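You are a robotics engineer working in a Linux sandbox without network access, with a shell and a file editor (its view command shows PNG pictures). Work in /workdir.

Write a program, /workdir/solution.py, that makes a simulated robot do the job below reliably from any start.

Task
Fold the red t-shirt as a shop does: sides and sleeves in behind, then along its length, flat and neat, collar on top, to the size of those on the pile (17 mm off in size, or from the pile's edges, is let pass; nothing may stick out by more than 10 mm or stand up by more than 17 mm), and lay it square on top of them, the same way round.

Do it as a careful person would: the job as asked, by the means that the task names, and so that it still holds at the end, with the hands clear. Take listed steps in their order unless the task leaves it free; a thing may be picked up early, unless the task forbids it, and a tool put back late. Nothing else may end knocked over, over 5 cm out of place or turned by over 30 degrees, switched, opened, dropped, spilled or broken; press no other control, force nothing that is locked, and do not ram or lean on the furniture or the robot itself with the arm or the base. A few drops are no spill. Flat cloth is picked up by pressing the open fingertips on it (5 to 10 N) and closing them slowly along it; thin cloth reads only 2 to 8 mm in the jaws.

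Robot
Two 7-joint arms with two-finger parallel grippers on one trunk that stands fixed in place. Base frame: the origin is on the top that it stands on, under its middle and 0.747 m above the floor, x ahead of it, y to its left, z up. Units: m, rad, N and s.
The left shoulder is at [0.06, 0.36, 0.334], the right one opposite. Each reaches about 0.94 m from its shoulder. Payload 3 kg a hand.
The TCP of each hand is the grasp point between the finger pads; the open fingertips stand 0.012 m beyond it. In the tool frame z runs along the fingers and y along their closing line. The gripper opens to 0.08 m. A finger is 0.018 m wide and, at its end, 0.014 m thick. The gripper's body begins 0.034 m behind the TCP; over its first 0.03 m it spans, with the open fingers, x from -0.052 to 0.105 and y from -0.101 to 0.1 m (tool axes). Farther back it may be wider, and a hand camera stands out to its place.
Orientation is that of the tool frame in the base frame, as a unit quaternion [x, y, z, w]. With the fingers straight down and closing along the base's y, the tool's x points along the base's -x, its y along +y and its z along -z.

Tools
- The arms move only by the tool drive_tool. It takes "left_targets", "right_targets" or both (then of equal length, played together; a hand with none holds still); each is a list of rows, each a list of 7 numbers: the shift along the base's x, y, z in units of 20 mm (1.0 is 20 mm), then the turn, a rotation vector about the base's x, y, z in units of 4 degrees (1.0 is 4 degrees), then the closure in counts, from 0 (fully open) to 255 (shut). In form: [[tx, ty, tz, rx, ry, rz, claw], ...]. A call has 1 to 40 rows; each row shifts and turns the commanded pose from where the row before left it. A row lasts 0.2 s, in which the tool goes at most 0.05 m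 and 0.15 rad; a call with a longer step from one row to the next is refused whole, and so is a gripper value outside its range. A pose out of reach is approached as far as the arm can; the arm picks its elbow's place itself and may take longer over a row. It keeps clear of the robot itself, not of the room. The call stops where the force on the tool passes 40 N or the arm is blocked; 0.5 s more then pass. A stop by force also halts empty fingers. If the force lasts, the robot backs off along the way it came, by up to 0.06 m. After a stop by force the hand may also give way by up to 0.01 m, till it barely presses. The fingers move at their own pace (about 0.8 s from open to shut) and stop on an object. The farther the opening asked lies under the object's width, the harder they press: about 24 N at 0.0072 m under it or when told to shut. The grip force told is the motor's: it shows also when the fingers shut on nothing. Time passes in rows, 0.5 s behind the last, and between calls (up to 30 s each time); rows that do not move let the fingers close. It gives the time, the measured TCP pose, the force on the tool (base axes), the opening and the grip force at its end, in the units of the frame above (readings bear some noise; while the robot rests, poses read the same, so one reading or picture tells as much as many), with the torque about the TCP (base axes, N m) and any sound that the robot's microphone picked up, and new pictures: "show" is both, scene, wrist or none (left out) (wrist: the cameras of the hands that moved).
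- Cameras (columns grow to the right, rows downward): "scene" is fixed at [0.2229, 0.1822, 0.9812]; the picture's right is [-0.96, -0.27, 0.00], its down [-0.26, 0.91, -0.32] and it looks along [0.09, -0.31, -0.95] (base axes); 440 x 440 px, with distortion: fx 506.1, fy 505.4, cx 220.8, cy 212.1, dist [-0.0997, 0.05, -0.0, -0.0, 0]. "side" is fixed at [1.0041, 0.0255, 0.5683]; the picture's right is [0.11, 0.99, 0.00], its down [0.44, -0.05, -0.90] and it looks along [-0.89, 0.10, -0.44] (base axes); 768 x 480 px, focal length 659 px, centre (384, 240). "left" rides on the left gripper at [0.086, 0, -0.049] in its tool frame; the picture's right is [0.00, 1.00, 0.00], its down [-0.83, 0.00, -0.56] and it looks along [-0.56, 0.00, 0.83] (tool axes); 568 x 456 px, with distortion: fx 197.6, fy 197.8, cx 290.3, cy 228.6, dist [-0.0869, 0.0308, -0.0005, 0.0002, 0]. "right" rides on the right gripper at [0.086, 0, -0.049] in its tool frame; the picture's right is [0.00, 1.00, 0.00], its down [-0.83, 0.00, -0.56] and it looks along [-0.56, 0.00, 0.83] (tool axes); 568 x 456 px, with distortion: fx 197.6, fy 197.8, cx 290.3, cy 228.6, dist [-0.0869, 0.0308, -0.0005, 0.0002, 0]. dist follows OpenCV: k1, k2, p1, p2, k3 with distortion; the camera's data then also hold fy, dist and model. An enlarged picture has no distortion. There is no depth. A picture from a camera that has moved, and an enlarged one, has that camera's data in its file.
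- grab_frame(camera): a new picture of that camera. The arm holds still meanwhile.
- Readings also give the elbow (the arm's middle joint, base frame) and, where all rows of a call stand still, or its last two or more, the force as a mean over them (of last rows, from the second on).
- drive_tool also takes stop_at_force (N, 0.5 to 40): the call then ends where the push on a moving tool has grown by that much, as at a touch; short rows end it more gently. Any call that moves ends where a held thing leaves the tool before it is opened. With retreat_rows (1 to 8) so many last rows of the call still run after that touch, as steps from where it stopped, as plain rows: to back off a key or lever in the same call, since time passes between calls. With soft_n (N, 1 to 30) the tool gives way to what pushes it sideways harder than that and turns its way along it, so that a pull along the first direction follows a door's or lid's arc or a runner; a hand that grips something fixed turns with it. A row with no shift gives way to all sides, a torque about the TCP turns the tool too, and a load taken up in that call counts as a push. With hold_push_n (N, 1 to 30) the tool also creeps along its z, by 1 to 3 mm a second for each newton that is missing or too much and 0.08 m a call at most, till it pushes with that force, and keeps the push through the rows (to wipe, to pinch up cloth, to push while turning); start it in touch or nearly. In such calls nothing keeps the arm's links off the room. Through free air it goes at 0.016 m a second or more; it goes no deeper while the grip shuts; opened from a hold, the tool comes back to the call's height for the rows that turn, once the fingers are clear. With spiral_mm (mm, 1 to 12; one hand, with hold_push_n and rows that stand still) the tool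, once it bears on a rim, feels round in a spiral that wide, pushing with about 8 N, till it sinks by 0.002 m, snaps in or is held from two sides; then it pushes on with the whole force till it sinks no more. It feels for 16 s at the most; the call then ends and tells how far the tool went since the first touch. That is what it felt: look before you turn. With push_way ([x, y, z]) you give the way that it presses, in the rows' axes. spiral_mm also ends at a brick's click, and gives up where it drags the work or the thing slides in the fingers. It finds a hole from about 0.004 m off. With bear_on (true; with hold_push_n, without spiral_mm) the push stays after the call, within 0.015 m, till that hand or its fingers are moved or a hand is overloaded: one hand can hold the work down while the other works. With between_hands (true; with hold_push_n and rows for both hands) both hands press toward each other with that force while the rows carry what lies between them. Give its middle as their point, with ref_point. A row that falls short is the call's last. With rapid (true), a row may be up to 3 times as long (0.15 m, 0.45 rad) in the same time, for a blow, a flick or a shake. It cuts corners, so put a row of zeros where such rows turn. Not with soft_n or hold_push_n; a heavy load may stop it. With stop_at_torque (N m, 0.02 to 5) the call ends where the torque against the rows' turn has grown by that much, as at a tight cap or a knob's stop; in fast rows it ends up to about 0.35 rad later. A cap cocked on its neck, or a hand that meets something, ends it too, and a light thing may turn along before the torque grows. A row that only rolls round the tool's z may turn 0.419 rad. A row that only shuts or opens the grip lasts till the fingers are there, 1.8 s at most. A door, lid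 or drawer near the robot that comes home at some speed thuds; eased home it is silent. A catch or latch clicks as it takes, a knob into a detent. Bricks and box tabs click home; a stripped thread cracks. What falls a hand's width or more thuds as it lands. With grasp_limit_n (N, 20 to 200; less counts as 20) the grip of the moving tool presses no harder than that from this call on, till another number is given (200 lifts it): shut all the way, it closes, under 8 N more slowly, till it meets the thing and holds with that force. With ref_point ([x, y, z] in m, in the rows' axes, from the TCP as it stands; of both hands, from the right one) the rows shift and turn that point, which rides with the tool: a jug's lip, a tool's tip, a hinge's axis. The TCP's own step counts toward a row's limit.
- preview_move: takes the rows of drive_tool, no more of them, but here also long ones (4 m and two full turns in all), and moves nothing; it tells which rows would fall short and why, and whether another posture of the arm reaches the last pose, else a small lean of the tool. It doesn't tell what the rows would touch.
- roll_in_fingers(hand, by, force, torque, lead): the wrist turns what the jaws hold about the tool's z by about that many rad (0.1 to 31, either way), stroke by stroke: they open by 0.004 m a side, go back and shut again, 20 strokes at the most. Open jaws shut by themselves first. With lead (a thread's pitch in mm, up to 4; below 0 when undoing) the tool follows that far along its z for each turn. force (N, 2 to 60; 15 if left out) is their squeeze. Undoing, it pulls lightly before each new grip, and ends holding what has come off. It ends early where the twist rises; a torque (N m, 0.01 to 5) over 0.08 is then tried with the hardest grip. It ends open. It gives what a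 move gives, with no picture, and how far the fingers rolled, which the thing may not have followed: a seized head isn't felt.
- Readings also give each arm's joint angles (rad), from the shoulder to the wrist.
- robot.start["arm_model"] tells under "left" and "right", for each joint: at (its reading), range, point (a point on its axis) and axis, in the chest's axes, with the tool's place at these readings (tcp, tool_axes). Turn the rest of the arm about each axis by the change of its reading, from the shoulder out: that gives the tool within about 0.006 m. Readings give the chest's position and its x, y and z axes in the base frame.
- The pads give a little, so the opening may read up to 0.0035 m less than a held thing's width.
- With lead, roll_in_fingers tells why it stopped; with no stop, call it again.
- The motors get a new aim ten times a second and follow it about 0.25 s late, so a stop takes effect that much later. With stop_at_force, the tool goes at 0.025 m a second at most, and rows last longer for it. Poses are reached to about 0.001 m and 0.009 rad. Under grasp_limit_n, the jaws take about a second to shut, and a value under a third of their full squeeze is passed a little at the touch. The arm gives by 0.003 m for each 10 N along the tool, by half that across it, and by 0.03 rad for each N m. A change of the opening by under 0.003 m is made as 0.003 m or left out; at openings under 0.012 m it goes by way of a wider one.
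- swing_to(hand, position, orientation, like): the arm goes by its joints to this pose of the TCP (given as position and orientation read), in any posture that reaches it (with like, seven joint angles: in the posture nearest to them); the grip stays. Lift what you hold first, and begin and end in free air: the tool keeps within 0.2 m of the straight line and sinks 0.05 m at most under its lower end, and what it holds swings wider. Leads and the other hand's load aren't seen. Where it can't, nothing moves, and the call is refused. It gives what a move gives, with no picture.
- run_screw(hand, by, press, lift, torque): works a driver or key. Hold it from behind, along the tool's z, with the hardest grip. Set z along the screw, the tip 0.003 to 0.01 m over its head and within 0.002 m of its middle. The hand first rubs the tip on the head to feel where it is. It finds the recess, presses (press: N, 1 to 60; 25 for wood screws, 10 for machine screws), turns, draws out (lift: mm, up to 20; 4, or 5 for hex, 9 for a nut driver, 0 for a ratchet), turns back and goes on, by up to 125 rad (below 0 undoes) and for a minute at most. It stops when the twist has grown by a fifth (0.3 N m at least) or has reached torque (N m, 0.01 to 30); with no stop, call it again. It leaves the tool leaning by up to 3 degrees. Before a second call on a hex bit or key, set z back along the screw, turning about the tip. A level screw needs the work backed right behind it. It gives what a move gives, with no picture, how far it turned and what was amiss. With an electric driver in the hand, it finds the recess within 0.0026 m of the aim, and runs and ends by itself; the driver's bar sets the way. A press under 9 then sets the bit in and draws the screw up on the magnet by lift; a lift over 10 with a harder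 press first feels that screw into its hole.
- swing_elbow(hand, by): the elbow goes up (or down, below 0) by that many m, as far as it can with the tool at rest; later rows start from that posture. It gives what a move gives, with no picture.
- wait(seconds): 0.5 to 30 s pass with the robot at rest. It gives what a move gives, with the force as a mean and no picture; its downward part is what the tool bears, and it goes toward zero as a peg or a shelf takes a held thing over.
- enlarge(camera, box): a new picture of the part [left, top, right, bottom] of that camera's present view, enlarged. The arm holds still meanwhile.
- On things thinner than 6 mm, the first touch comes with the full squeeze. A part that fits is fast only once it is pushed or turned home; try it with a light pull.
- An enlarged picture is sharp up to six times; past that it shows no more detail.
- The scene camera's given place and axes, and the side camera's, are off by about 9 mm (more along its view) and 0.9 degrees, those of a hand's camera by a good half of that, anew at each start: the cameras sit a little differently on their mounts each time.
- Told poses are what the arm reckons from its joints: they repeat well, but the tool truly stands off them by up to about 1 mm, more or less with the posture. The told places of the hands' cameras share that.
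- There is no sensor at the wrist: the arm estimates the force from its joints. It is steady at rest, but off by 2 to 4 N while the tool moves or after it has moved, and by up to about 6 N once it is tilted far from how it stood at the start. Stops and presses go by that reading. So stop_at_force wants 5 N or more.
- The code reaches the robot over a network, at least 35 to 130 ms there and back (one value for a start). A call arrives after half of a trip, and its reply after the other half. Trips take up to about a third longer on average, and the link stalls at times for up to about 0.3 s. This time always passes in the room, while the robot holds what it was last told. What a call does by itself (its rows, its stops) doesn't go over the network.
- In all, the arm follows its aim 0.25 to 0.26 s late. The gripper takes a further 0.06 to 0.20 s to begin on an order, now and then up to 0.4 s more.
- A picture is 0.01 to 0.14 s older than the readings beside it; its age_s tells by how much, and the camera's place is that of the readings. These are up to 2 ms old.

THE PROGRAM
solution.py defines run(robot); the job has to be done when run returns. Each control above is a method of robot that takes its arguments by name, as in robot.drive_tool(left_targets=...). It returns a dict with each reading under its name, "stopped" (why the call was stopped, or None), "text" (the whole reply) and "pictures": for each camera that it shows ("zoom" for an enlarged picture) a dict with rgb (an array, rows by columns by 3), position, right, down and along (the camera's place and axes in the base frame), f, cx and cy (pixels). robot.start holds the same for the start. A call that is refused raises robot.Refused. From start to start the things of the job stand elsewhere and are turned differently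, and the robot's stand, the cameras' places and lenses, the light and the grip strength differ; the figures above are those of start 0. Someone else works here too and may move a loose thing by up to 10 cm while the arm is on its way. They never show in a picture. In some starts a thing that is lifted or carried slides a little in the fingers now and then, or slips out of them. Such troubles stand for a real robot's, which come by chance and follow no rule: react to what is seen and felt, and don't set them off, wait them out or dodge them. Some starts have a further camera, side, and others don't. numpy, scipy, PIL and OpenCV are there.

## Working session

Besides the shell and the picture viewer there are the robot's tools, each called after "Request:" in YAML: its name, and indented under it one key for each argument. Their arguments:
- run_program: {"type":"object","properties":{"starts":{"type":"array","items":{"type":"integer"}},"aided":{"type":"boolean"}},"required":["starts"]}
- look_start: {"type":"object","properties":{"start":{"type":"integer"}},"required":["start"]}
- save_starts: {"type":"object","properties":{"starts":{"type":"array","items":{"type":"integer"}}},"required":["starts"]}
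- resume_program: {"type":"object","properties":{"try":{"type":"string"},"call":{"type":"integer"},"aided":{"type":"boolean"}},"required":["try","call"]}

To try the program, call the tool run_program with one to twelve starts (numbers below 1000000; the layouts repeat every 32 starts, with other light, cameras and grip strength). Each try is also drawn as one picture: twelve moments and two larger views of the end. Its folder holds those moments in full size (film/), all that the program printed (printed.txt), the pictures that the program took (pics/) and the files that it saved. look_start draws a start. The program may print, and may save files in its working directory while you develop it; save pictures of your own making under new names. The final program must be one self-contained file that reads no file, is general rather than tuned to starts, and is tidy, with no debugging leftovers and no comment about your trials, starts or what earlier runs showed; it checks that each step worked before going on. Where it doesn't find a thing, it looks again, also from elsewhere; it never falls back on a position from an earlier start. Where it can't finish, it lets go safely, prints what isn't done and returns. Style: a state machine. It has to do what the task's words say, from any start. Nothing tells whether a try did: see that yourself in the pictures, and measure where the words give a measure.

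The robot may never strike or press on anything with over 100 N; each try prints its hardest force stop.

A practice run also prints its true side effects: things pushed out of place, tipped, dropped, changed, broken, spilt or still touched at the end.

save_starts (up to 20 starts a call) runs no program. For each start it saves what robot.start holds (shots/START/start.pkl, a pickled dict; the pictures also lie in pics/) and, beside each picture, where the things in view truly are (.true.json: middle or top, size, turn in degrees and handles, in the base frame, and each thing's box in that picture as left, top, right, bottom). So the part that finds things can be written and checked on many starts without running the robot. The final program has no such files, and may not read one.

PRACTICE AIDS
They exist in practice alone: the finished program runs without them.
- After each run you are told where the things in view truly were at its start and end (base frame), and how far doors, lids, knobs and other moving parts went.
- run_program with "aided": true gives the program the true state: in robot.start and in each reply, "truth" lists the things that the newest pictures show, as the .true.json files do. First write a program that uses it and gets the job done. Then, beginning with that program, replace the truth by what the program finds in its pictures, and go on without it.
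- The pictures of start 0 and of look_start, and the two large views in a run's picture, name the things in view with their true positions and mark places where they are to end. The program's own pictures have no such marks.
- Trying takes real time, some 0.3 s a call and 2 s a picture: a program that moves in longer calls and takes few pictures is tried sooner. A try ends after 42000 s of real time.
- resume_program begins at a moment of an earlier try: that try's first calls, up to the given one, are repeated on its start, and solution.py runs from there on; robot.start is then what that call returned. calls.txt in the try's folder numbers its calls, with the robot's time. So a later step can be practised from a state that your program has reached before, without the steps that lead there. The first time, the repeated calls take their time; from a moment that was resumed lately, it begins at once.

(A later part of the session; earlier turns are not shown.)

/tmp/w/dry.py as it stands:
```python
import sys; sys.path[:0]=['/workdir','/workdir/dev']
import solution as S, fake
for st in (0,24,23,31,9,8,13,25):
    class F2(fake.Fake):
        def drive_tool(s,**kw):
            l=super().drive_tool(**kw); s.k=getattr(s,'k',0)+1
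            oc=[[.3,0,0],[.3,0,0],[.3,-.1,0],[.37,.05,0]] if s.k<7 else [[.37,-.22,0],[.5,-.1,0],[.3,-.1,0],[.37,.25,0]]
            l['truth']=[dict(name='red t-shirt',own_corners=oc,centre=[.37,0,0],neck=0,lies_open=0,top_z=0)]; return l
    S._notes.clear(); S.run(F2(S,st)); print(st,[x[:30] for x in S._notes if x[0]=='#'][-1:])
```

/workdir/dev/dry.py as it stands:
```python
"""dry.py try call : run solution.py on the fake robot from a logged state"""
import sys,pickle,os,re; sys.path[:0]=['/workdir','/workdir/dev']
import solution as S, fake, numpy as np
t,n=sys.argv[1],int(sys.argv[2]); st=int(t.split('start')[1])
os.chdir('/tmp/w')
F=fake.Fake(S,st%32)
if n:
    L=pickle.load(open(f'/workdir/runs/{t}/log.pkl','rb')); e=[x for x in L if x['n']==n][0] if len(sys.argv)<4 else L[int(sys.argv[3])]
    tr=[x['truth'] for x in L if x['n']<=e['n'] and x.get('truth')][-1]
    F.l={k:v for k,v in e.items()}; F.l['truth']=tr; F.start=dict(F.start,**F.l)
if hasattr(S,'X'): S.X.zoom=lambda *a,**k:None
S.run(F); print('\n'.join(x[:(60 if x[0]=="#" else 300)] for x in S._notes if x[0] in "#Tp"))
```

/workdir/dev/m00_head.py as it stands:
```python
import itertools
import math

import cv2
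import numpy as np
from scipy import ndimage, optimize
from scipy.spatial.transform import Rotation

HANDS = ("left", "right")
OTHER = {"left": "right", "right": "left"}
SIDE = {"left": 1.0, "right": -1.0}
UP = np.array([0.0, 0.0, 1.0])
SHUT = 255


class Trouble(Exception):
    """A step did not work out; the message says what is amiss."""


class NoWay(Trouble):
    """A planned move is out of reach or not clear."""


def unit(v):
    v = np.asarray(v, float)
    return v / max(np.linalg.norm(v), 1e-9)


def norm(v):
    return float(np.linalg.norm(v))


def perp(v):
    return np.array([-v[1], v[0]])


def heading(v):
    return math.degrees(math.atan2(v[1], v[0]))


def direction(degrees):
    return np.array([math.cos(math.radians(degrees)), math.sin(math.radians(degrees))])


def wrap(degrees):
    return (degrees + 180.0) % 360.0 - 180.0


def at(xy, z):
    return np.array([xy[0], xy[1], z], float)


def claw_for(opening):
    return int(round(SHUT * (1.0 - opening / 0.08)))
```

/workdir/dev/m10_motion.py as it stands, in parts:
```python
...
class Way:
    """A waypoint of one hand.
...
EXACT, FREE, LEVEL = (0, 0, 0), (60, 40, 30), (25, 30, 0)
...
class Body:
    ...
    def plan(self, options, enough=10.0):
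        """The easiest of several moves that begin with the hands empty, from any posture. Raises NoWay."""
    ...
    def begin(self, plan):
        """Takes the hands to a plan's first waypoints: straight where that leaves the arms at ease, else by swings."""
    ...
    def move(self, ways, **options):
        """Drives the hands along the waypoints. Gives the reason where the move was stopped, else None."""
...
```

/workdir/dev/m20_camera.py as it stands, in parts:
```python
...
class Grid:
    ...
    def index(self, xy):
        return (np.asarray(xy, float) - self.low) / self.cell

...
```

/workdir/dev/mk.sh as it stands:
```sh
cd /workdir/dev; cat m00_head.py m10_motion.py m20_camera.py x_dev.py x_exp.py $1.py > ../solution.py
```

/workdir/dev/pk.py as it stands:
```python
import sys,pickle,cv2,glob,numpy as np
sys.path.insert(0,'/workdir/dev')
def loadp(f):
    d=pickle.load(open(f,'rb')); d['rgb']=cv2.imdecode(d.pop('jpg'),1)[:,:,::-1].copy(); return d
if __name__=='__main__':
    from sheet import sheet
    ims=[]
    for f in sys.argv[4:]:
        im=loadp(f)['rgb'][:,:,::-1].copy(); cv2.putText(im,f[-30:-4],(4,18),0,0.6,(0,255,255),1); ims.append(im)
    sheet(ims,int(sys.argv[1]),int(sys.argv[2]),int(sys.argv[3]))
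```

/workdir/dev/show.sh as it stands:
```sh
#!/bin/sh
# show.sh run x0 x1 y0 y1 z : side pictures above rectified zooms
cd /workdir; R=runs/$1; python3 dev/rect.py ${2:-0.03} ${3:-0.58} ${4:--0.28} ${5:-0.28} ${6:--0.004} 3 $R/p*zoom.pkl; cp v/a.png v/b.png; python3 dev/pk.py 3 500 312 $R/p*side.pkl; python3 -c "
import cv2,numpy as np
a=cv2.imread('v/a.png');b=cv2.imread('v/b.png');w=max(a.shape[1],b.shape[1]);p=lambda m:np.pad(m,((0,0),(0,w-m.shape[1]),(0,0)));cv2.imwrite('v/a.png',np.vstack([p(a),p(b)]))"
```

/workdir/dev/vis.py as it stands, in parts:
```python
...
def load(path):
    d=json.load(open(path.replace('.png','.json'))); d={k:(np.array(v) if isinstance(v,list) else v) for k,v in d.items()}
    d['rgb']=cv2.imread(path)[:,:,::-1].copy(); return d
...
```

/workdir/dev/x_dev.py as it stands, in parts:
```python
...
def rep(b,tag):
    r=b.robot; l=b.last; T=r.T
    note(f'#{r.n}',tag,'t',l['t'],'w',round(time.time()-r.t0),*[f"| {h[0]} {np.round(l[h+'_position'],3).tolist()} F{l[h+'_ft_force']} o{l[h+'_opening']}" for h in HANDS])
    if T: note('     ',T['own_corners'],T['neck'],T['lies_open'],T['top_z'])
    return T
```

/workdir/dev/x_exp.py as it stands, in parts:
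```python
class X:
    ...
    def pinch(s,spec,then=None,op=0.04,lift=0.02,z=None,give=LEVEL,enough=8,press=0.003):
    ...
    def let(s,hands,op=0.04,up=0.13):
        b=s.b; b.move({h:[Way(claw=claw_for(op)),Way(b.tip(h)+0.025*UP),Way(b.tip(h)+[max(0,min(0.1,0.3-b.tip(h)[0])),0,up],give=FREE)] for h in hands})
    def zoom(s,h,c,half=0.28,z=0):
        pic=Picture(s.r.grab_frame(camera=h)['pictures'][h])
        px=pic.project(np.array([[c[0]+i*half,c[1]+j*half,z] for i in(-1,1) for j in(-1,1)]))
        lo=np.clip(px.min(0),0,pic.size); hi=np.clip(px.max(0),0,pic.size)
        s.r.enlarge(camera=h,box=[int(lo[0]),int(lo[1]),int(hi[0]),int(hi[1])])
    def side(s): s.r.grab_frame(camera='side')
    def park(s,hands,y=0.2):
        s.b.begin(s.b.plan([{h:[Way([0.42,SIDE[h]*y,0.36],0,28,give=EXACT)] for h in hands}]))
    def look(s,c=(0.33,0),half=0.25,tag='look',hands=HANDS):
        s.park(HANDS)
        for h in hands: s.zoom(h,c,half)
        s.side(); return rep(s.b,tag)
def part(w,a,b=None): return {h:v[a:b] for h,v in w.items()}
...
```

View /workdir/v/a.png

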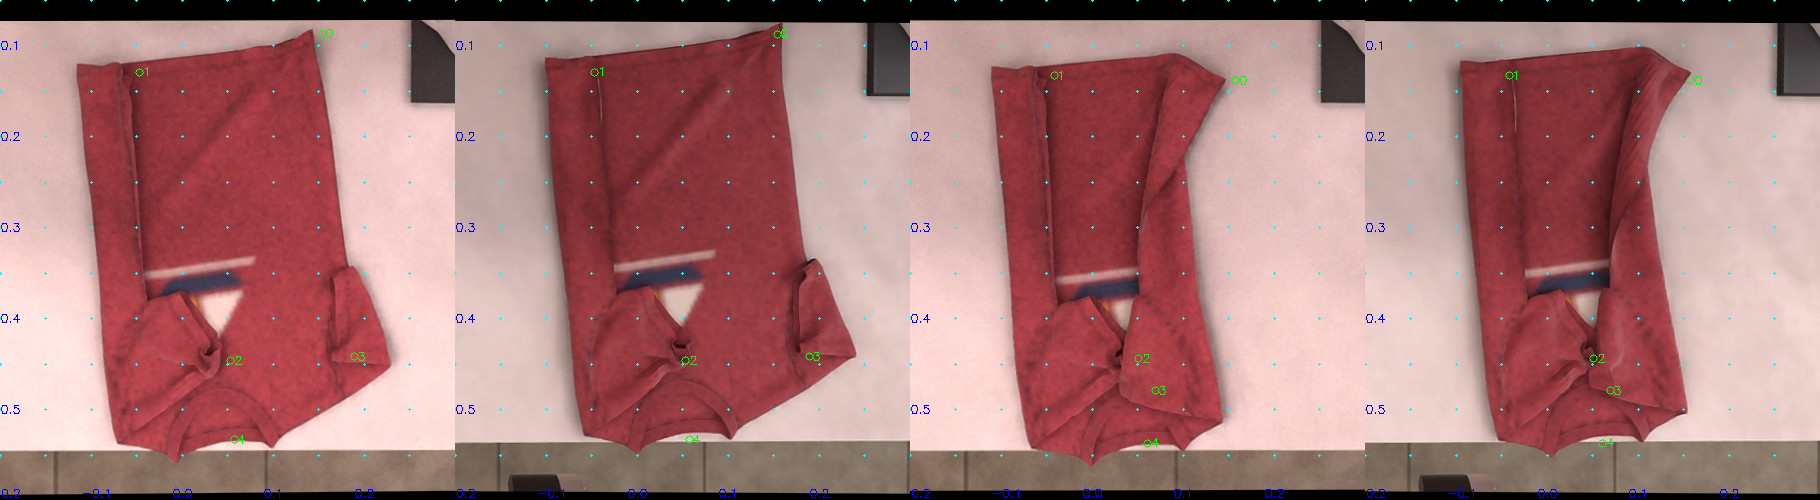

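```bash
cd /workdir
cat > dev/e17.py <<'E'
def fold(x,pts,close,hgt=0.75,op=0.028,land=0.01,give=(15,30,0),speed=0.15):
    b=x.b; zt=x.zt
    def path(p,q):
        R=norm(q-p)/2; m=(p+q)/2; d=unit(p-q)
        w=[Way(at(m+R*math.cos(a)*d,zt+0.008+hgt*R*math.sin(a)),speed=speed) for a in np.radians([45,90,135])]
        w[1].give=(15,20,20)
        return w+[Way(at(q,zt+land),give=(15,20,10),speed=speed,rows=2)]
    w=x.pinch({h:(p[0],close[h]) for h,p in pts.items()},{h:path(*p) for h,p in pts.items()},op=op,lift=0.01,give=give,enough=15)
    b.move(part(w,0,2)); x.side(); b.move(part(w,2),show='wrist'); rep(b,'folded'); x.let(list(pts),op=op)
def go(robot):
    x=X(robot,-0.004); b=x.b; zt=x.zt
    o=np.array([0.112,-0.002]); u=direction(6); v=perp(u); P=lambda al,ac:o+al*u+ac*v
    m=0.084
    fold(x,{'left':(P(0.008,0.143),P(0.008,2*m-0.143)),'right':(P(0.352,0.198),P(0.352,2*m-0.198+0.012))},{'left':96,'right':96}); x.look((0.33,0))
    fold(x,{'left':(P(0.385,0.066),P(0.07,0.066)),'right':(P(0.395,-0.088),P(0.06,-0.088))},{'left':6,'right':6},hgt=0.7,op=0.034,land=0.016,give=(25,30,10)); x.look((0.25,0),0.2)
E
sh dev/mk.sh e17; python3 dev/dry.py 023_start0 7 | grep -e plan -e look -e TROU
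```

```text
plan 1 118.691 1.305 [[-28.0, 34.0, 0.0], [-36.0, 35.0, 9.0]] [[186.0, -8.0, 0.0], [185.0, -7.0, -1.0]]
#11 look t 107.1 w 1 | l [0.426, 0.2, 0.371] F[-1.0, 2.4, -0
plan 0 7.909 0.129 [[-86.0, -9.0, 3.0], [-84.0, 4.0, 12.0]] [[107.0, 7.0, 3.0], [114.0, 8.0, 9.0]]
#21 look t 125.1 w 2 | l [0.426, 0.2, 0.371] F[-1.0, 2.4, -0
```

Request:
resume_program:
  try: "023_start0"
  call: 36
  aided: true

```text
start 0: the program ran to its end; ended at 143 s after 29 calls; force stops 1, the hardest at 52 N; side effects: none; picture: runs/024_start0/film.png
truly, at the start (base frame, m): red t-shirt middle [0.292, 0.045, 0.014], its own corners (two of the hem, then the upper outer ends) [[0.328, 0.087, -0.004], [0.291, 0.038, -0.006], [0.236, 0.087, -0.006], [0.38, -0.041, -0.006]], the middle of its top edge [0.265, -0.006, -0.005], 22% lying open; folded blue t-shirt middle [0.279, 0.497, 0.045], turned 71.0 degrees; folded yellow t-shirt middle [0.271, 0.503, 0.023], turned 72.0 degrees; folded green t-shirt middle [0.275, 0.494, 0.003], turned 70.0 degrees
truly, at the end (base frame, m): red t-shirt middle [0.241, 0.048, 0.007], its own corners (two of the hem, then the upper outer ends) [[0.078, -0.031, 0.025], [0.142, -0.087, 0.012], [0.245, 0.059, 0.016], [0.266, 0.035, 0.014]], the middle of its top edge [0.226, 0.139, 0.025], 34% lying open
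```

```bash
cd /workdir; PX=500 sh dev/show.sh 024_start0 0.03 0.58 -0.25 0.3; cat runs/024_start0/notes.txt | cut -c1-230;  tail -30 runs/024_start0/calls.txt | tr '\n' ';'
```

```text
plan 1 118.691 1.375 [[-28.0, 34.0, 0.0], [-36.0, 35.0, 9.0]] [[186.0, -8.0, 0.0], [185.0, -7.0, -1.0]]
#3 touch t 98.0 w 17 | l [0.111, 0.136, 0.01] F[4.4, 2.0, 20.2] o0.0285 | r [0.444, 0.232, 0.008] F[-1.3, -0.1, 2.7] o0.0281
      [[0.089, 0.155, 0.003], [0.129, -0.047, 0.009], [0.446, 0.053, 0.018], [0.445, 0.191, 0.003]] [0.533, 0.057, -0.006] 0.77 0.018
STOP 4 stopped in row 1 (left hand): the force on the tool passed its limit at 52 N (the readings are from after the stop); the commanded pose is now the measured one
#4 shut t 100.3 w 42 | l [0.112, 0.137, 0.011] F[1.1, 0.7, 4.8] o0.0031 | r [0.444, 0.233, 0.008] F[-1.9, 0.6, 0.2] o0.0035
      [[0.095, 0.159, 0.003], [0.131, -0.043, 0.01], [0.446, 0.063, 0.017], [0.445, 0.203, 0.003]] [0.534, 0.069, -0.006] 0.76 0.017
#7 folded t 104.1 w 84 | l [0.124, 0.022, 0.015] F[0.4, 0.8, 3.7] o0.0031 | r [0.466, 0.017, 0.018] F[-1.5, 0.4, 1.3] o0.0035
      [[0.107, 0.044, 0.007], [0.132, -0.046, 0.009], [0.441, 0.053, 0.009], [0.449, 0.021, 0.0]] [0.53, 0.072, -0.006] 0.5 0.023
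#15 look t 118.8 w 166 | l [0.426, 0.2, 0.37] F[0.2, 0.6, 0.9] o0.0281 | r [0.426, -0.2, 0.371] F[-1.7, -0.6, -0.2] o0.0285
      [[0.109, 0.044, 0.024], [0.134, -0.042, 0.009], [0.437, 0.062, 0.01], [0.446, 0.023, 0.004]] [0.529, 0.075, -0.006] 0.5 0.024
plan 0 7.909 0.132 [[-86.0, -9.0, 3.0], [-84.0, 4.0, 12.0]] [[107.0, 7.0, 3.0], [114.0, 8.0, 9.0]]
#17 touch t 124.8 w 176 | l [0.49, 0.105, 0.01] F[-0.9, 1.2, 12.7] o0.0335 | r [0.514, -0.046, 0.009] F[-2.2, -1.7, 5.8] o0.0343
      [[0.109, 0.044, 0.024], [0.134, -0.043, 0.009], [0.439, 0.062, 0.01], [0.447, 0.023, 0.004]] [0.529, 0.075, -0.006] 0.51 0.024
#18 shut t 131.0 w 245 | l [0.488, 0.105, 0.016] F[0.7, 2.4, -0.1] o0.002 | r [0.512, -0.047, 0.015] F[-2.4, 0.0, -1.8] o0.0
      [[0.117, 0.032, 0.027], [0.148, -0.049, 0.01], [0.443, 0.064, 0.012], [0.457, 0.026, 0.004]] [0.525, 0.087, -0.002] 0.49 0.027
#21 folded t 135.8 w 305 | l [0.177, 0.071, 0.024] F[1.8, 1.4, 1.7] o0.002 | r [0.178, -0.082, 0.023] F[-0.5, 1.0, -0.4] o0.0
      [[0.078, -0.03, 0.024], [0.145, -0.086, 0.007], [0.239, 0.058, 0.011], [0.264, 0.033, 0.012]] [0.219, 0.133, 0.022] 0.34 0.045
#29 look t 142.8 w 342 | l [0.426, 0.201, 0.37] F[1.5, 1.3, 1.4] o0.0339 | r [0.426, -0.2, 0.371] F[-2.6, -0.4, -0.9] o0.0339
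      [[0.078, -0.031, 0.025], [0.142, -0.087, 0.012], [0.245, 0.059, 0.016], [0.266, 0.035, 0.014]] [0.226, 0.139, 0.025] 0.34 0.058
36 87.8 s drive_tool;37 91.7 s swing_to;38 96.2 s swing_to;39 98.0 s drive_tool;40 100.3 s drive_tool;41 102.2 s drive_tool;42 102.3 s grab_frame;43 104.1 s drive_tool;44 110.9 s drive_tool;45 115.5 s swing_to;46 118.8 s swing_to;47 118.9 s grab_frame;48 119.1 s enlarge;49 119.2 s grab_frame;50 119.3 s enlarge;51 119.4 s grab_frame;52 123.0 s drive_tool;53 124.8 s drive_tool;54 131.0 s drive_tool;55 133.5 s drive_tool;56 133.6 s grab_frame;57 135.8 s drive_tool;58 138.1 s drive_tool;59 140.5 s swing_to;60 142.8 s swing_to;61 142.9 s grab_frame;62 143.0 s enlarge;63 143.1 s grab_frame;64 143.2 s enlarge;65 143.4 s grab_frame;
```

View /workdir/v/a.png

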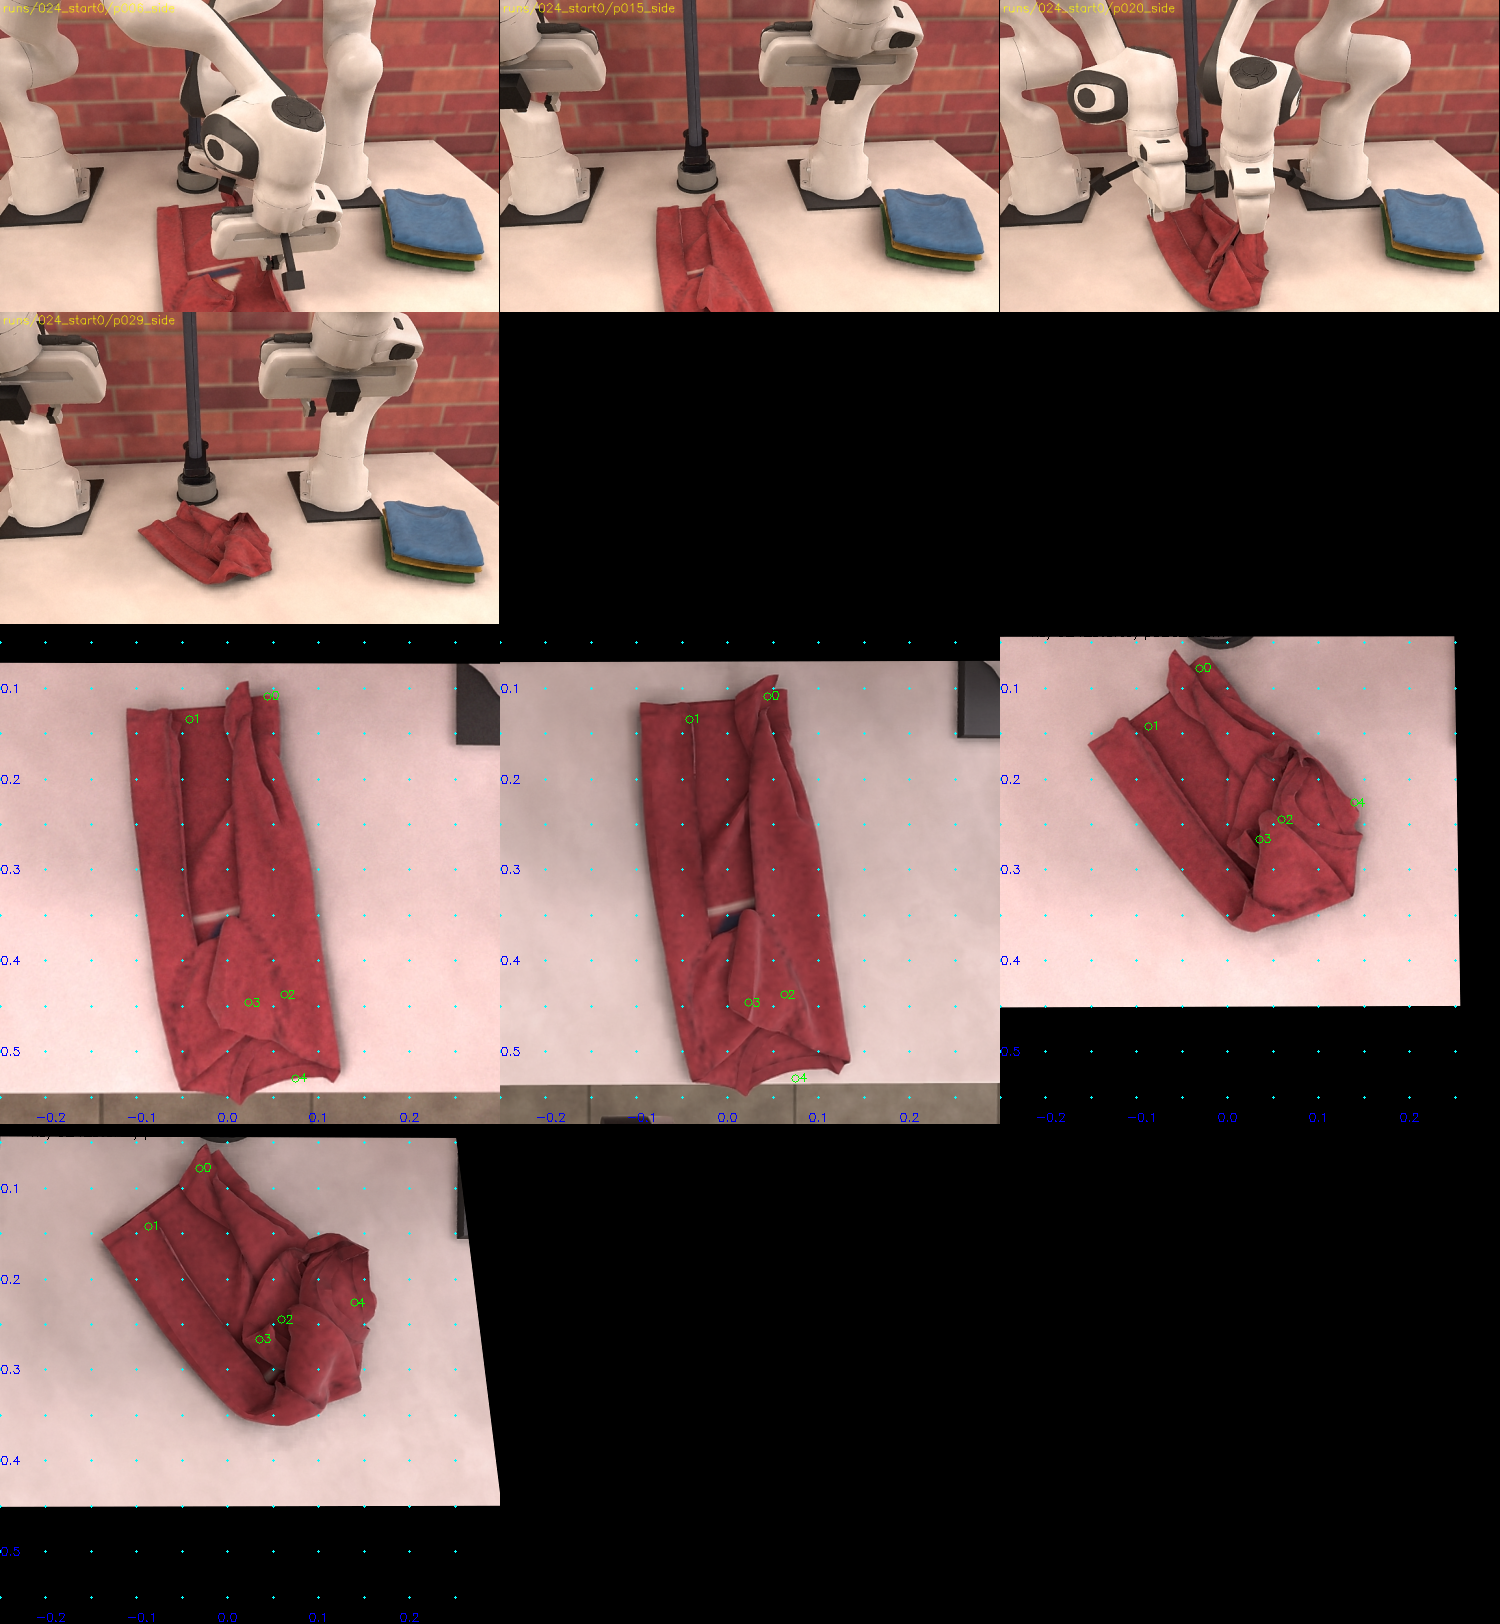

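```bash
cd /workdir
python3 - <<'E'
s=open('/workdir/dev/e17.py').read(); s=s[:s.index('def go')]
s+='''def go(robot):
    x=X(robot,-0.004); b=x.b; zt=x.zt
    d=-0.308*direction(8); L,R=np.array([0.498,0.108]),np.array([0.51,-0.031])
    fold(x,{'left':(L,L+d),'right':(R,R+d)},{'left':8,'right':8},hgt=0.7,op=0.034,land=0.016,give=(15,30,10)); x.look((0.25,0),0.2)
'''
open('/workdir/dev/e18.py','w').write(s)
import pickle; print([(e['n'],e['call'],e['t']) for e in pickle.load(open('/workdir/runs/024_start0/log.pkl','rb')) if 't' in e][:12])
E
sh dev/mk.sh e18; python3 dev/dry.py 024_start0 10 | grep -e plan -e look -e TROU
```

```text
[(1, 'swing_to', 91.7), (2, 'swing_to', 96.2), (3, 'drive_tool', 98.0), (4, 'drive_tool', 100.3), (5, 'drive_tool', 102.2), (7, 'drive_tool', 104.1), (8, 'drive_tool', 110.9), (9, 'swing_to', 115.5), (10, 'swing_to', 118.8), (16, 'drive_tool', 123.0), (17, 'drive_tool', 124.8), (18, 'drive_tool', 131.0)]
plan 1 22.138 0.586 [[-80.0, -15.0, 9.0], [-90.0, -8.0, 16.0]] [[-59.0, 12.0, -4.0], [-47.0, 5.0, 10.0]]
#10 look t 135.8 w 1 | l [0.426, 0.2, 0.371] F[0.2, 0.6, 0.9
```

Request:
resume_program:
  try: "024_start0"
  call: 46
  aided: true

```text
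start 0: the program ran to its end; ended at 143 s after 13 calls; force stops 1, the hardest at 52 N; side effects: none; picture: runs/025_start0/film.png
truly, at the start (base frame, m): red t-shirt middle [0.292, 0.045, 0.014], its own corners (two of the hem, then the upper outer ends) [[0.328, 0.087, -0.004], [0.291, 0.038, -0.006], [0.236, 0.087, -0.006], [0.38, -0.041, -0.006]], the middle of its top edge [0.265, -0.006, -0.005], 22% lying open; folded blue t-shirt middle [0.279, 0.497, 0.045], turned 71.0 degrees; folded yellow t-shirt middle [0.271, 0.503, 0.023], turned 72.0 degrees; folded green t-shirt middle [0.275, 0.494, 0.003], turned 70.0 degrees
truly, at the end (base frame, m): red t-shirt middle [0.244, 0.006, 0.007], its own corners (two of the hem, then the upper outer ends) [[0.118, 0.04, 0.018], [0.147, -0.047, 0.014], [0.229, 0.029, 0.009], [0.227, -0.015, 0.001]], the middle of its top edge [0.21, 0.036, 0.03], 26% lying open
```

```bash
cd /workdir; PX=500 sh dev/show.sh 025_start0 0.07 0.42 -0.17 0.18 0.005; cp v/a.png v/c.png; python3 dev/pk.py 4 500 401 runs/025_start0/p*left.pkl runs/025_start0/p*right.pkl; cat runs/025_start0/notes.txt | cut -c1-230;  tail -13 runs/025_start0/calls.txt | tr '\n' ';'
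```

```text
plan 1 22.138 0.595 [[-80.0, -15.0, 9.0], [-90.0, -8.0, 16.0]] [[-59.0, 12.0, -4.0], [-47.0, 5.0, 10.0]]
#2 touch t 125.3 w 18 | l [0.501, 0.111, 0.012] F[-3.5, 1.3, 13.7] o0.0331 | r [0.512, -0.033, 0.01] F[-3.2, -0.9, 9.6] o0.0335
      [[0.109, 0.042, 0.025], [0.135, -0.043, 0.01], [0.439, 0.062, 0.01], [0.448, 0.023, 0.004]] [0.53, 0.074, -0.006] 0.5 0.025
#3 shut t 132.0 w 90 | l [0.499, 0.111, 0.016] F[1.7, 1.9, -1.2] o0.0043 | r [0.51, -0.033, 0.016] F[-1.2, 0.2, -1.5] o0.0047
      [[0.115, 0.038, 0.022], [0.144, -0.046, 0.01], [0.451, 0.065, 0.009], [0.459, 0.026, 0.005]] [0.519, 0.073, -0.006] 0.49 0.024
#6 folded t 136.5 w 156 | l [0.196, 0.066, 0.024] F[0.9, 1.4, 4.9] o0.0043 | r [0.207, -0.073, 0.024] F[-0.3, 0.5, 1.3] o0.0047
      [[0.113, 0.035, 0.023], [0.143, -0.051, 0.015], [0.222, 0.028, 0.006], [0.22, -0.017, 0.0]] [0.212, 0.031, 0.019] 0.25 0.042
#13 look t 142.1 w 200 | l [0.426, 0.2, 0.371] F[0.2, 1.6, 0.2] o0.0343 | r [0.425, -0.201, 0.37] F[-2.6, 0.0, -1.9] o0.0335
      [[0.118, 0.04, 0.018], [0.147, -0.047, 0.014], [0.229, 0.029, 0.009], [0.227, -0.015, 0.001]] [0.21, 0.036, 0.03] 0.26 0.055
47 122.5 s drive_tool;48 125.3 s drive_tool;49 132.0 s drive_tool;50 134.1 s drive_tool;51 134.2 s grab_frame;52 136.5 s drive_tool;53 138.8 s drive_tool;54 142.1 s drive_tool;55 142.2 s grab_frame;56 142.3 s enlarge;57 142.4 s grab_frame;58 142.5 s enlarge;59 142.6 s grab_frame;
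```

View /workdir/v/c.png

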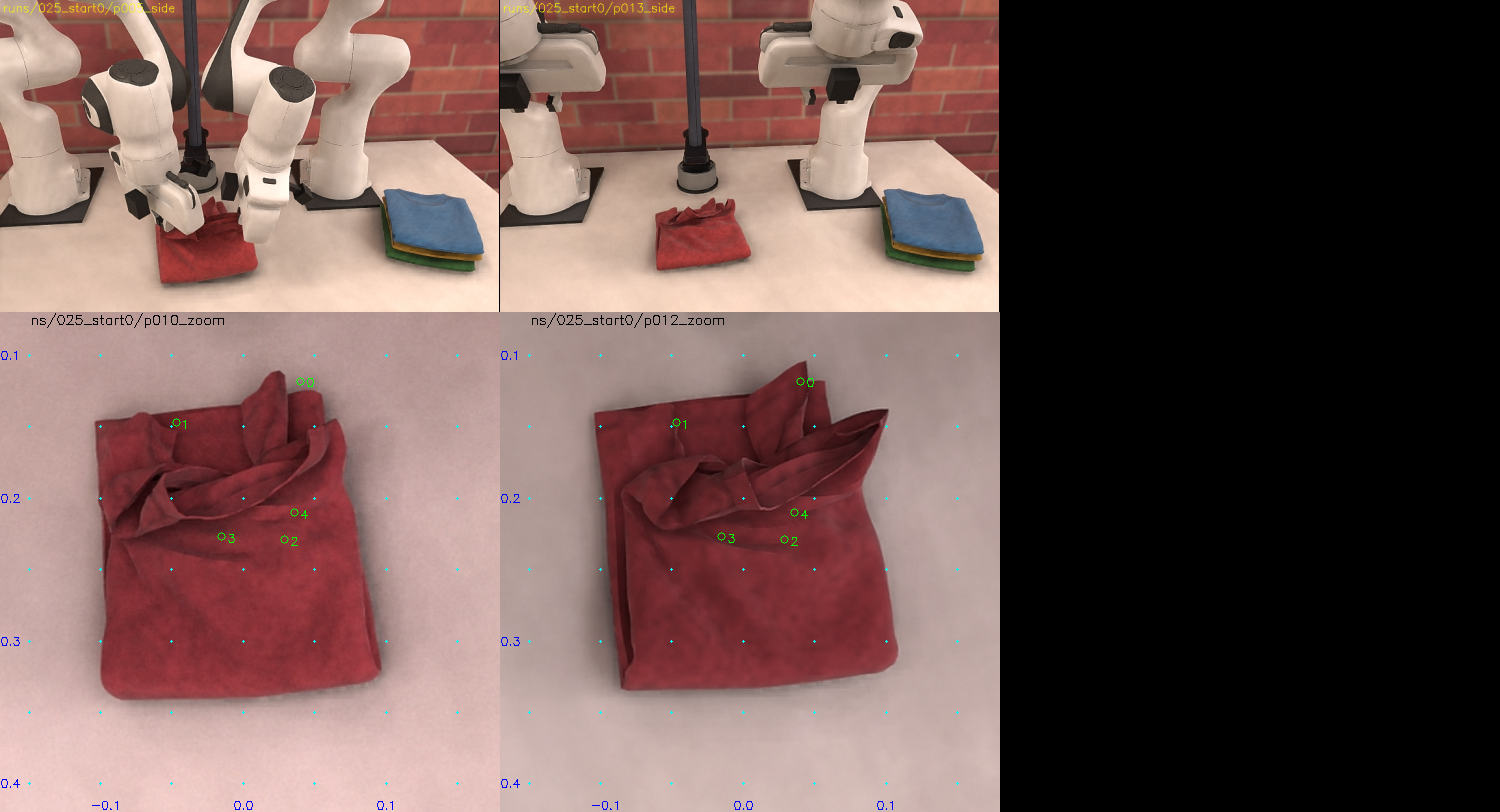

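```bash
cd /workdir
cat > dev/e19.py <<'E'
def carry(x,h,p,ang,close,q,ang2,top,L=0.215,tilt=0):
    b=x.b; zt=x.zt; u=direction(ang2); turn=wrap(ang2-ang)
    ways=[Way(at(p,zt+0.15),give=(5,10,10)),Way(at(p,top+L+0.04),give=(10,20,20)),Way(at(q-(L-0.02)*u,top+L+0.04),spin=turn,give=(5,30,30)),Way(rows=3),
          Way(at(q-(L-0.04)*u,top+L-0.03),give=(5,20,20),speed=0.15),Way(at(q-0.07*u,top+0.09),give=(5,20,20),speed=0.15),Way(at(q,top+0.008),give=(1,10,5),speed=0.12)]
    w=x.pinch({h:(p,ang+close)},{h:ways},op=0.034,lift=0.015,give=(2,20,0))
    b.move(part(w,0,2)); x.side(); b.move(part(w,2,4)); x.side(); b.move(part(w,4,5)); x.side(); b.move(part(w,5)); x.side(); rep(b,'laid')
    x.let([h],op=0.04)
def go(robot):
    x=X(robot,-0.004); b=x.b; zt=x.zt
    P=b.plan([{'right':[Way([0.27,-0.005,0.12],4,give=(5,20,0),claw=0),Way([0.26,-0.005,zt+0.02]),Way([0.15,-0.013,zt+0.018],speed=0.1,give=(5,20,0)),Way([0.13,-0.013,zt+0.04]),Way([0.22,-0.05,0.14],give=FREE)]}])
    b.begin(P); b.move(part(P.ways,1)); x.park(['right'],0.2); x.zoom('right',(0.24,0),0.15); x.side(); rep(b,'swept')
    u=direction(-19); q=np.array([0.279,0.497])+0.1*u
    carry(x,'left',np.array([0.322,0.002]),4,0,q,-19,0.055)
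    b.begin(b.plan([{'left':[Way([0.36,0.48,0.36],0,28,give=EXACT)]}])); x.zoom('left',(0.28,0.5),0.17,0.06); x.side(); rep(b,'end')
E
sh dev/mk.sh e19; python3 dev/dry.py 025_start0 8 | grep -e plan -e end -e TROU
```

```text
plan 0 7.184 0.129 [[-86.0, 3.0, 0.0], [-112.0, -3.0, 3.0]]
TROUBLE not enough aim for the left arm near [0.37 0.46 0.09]
```

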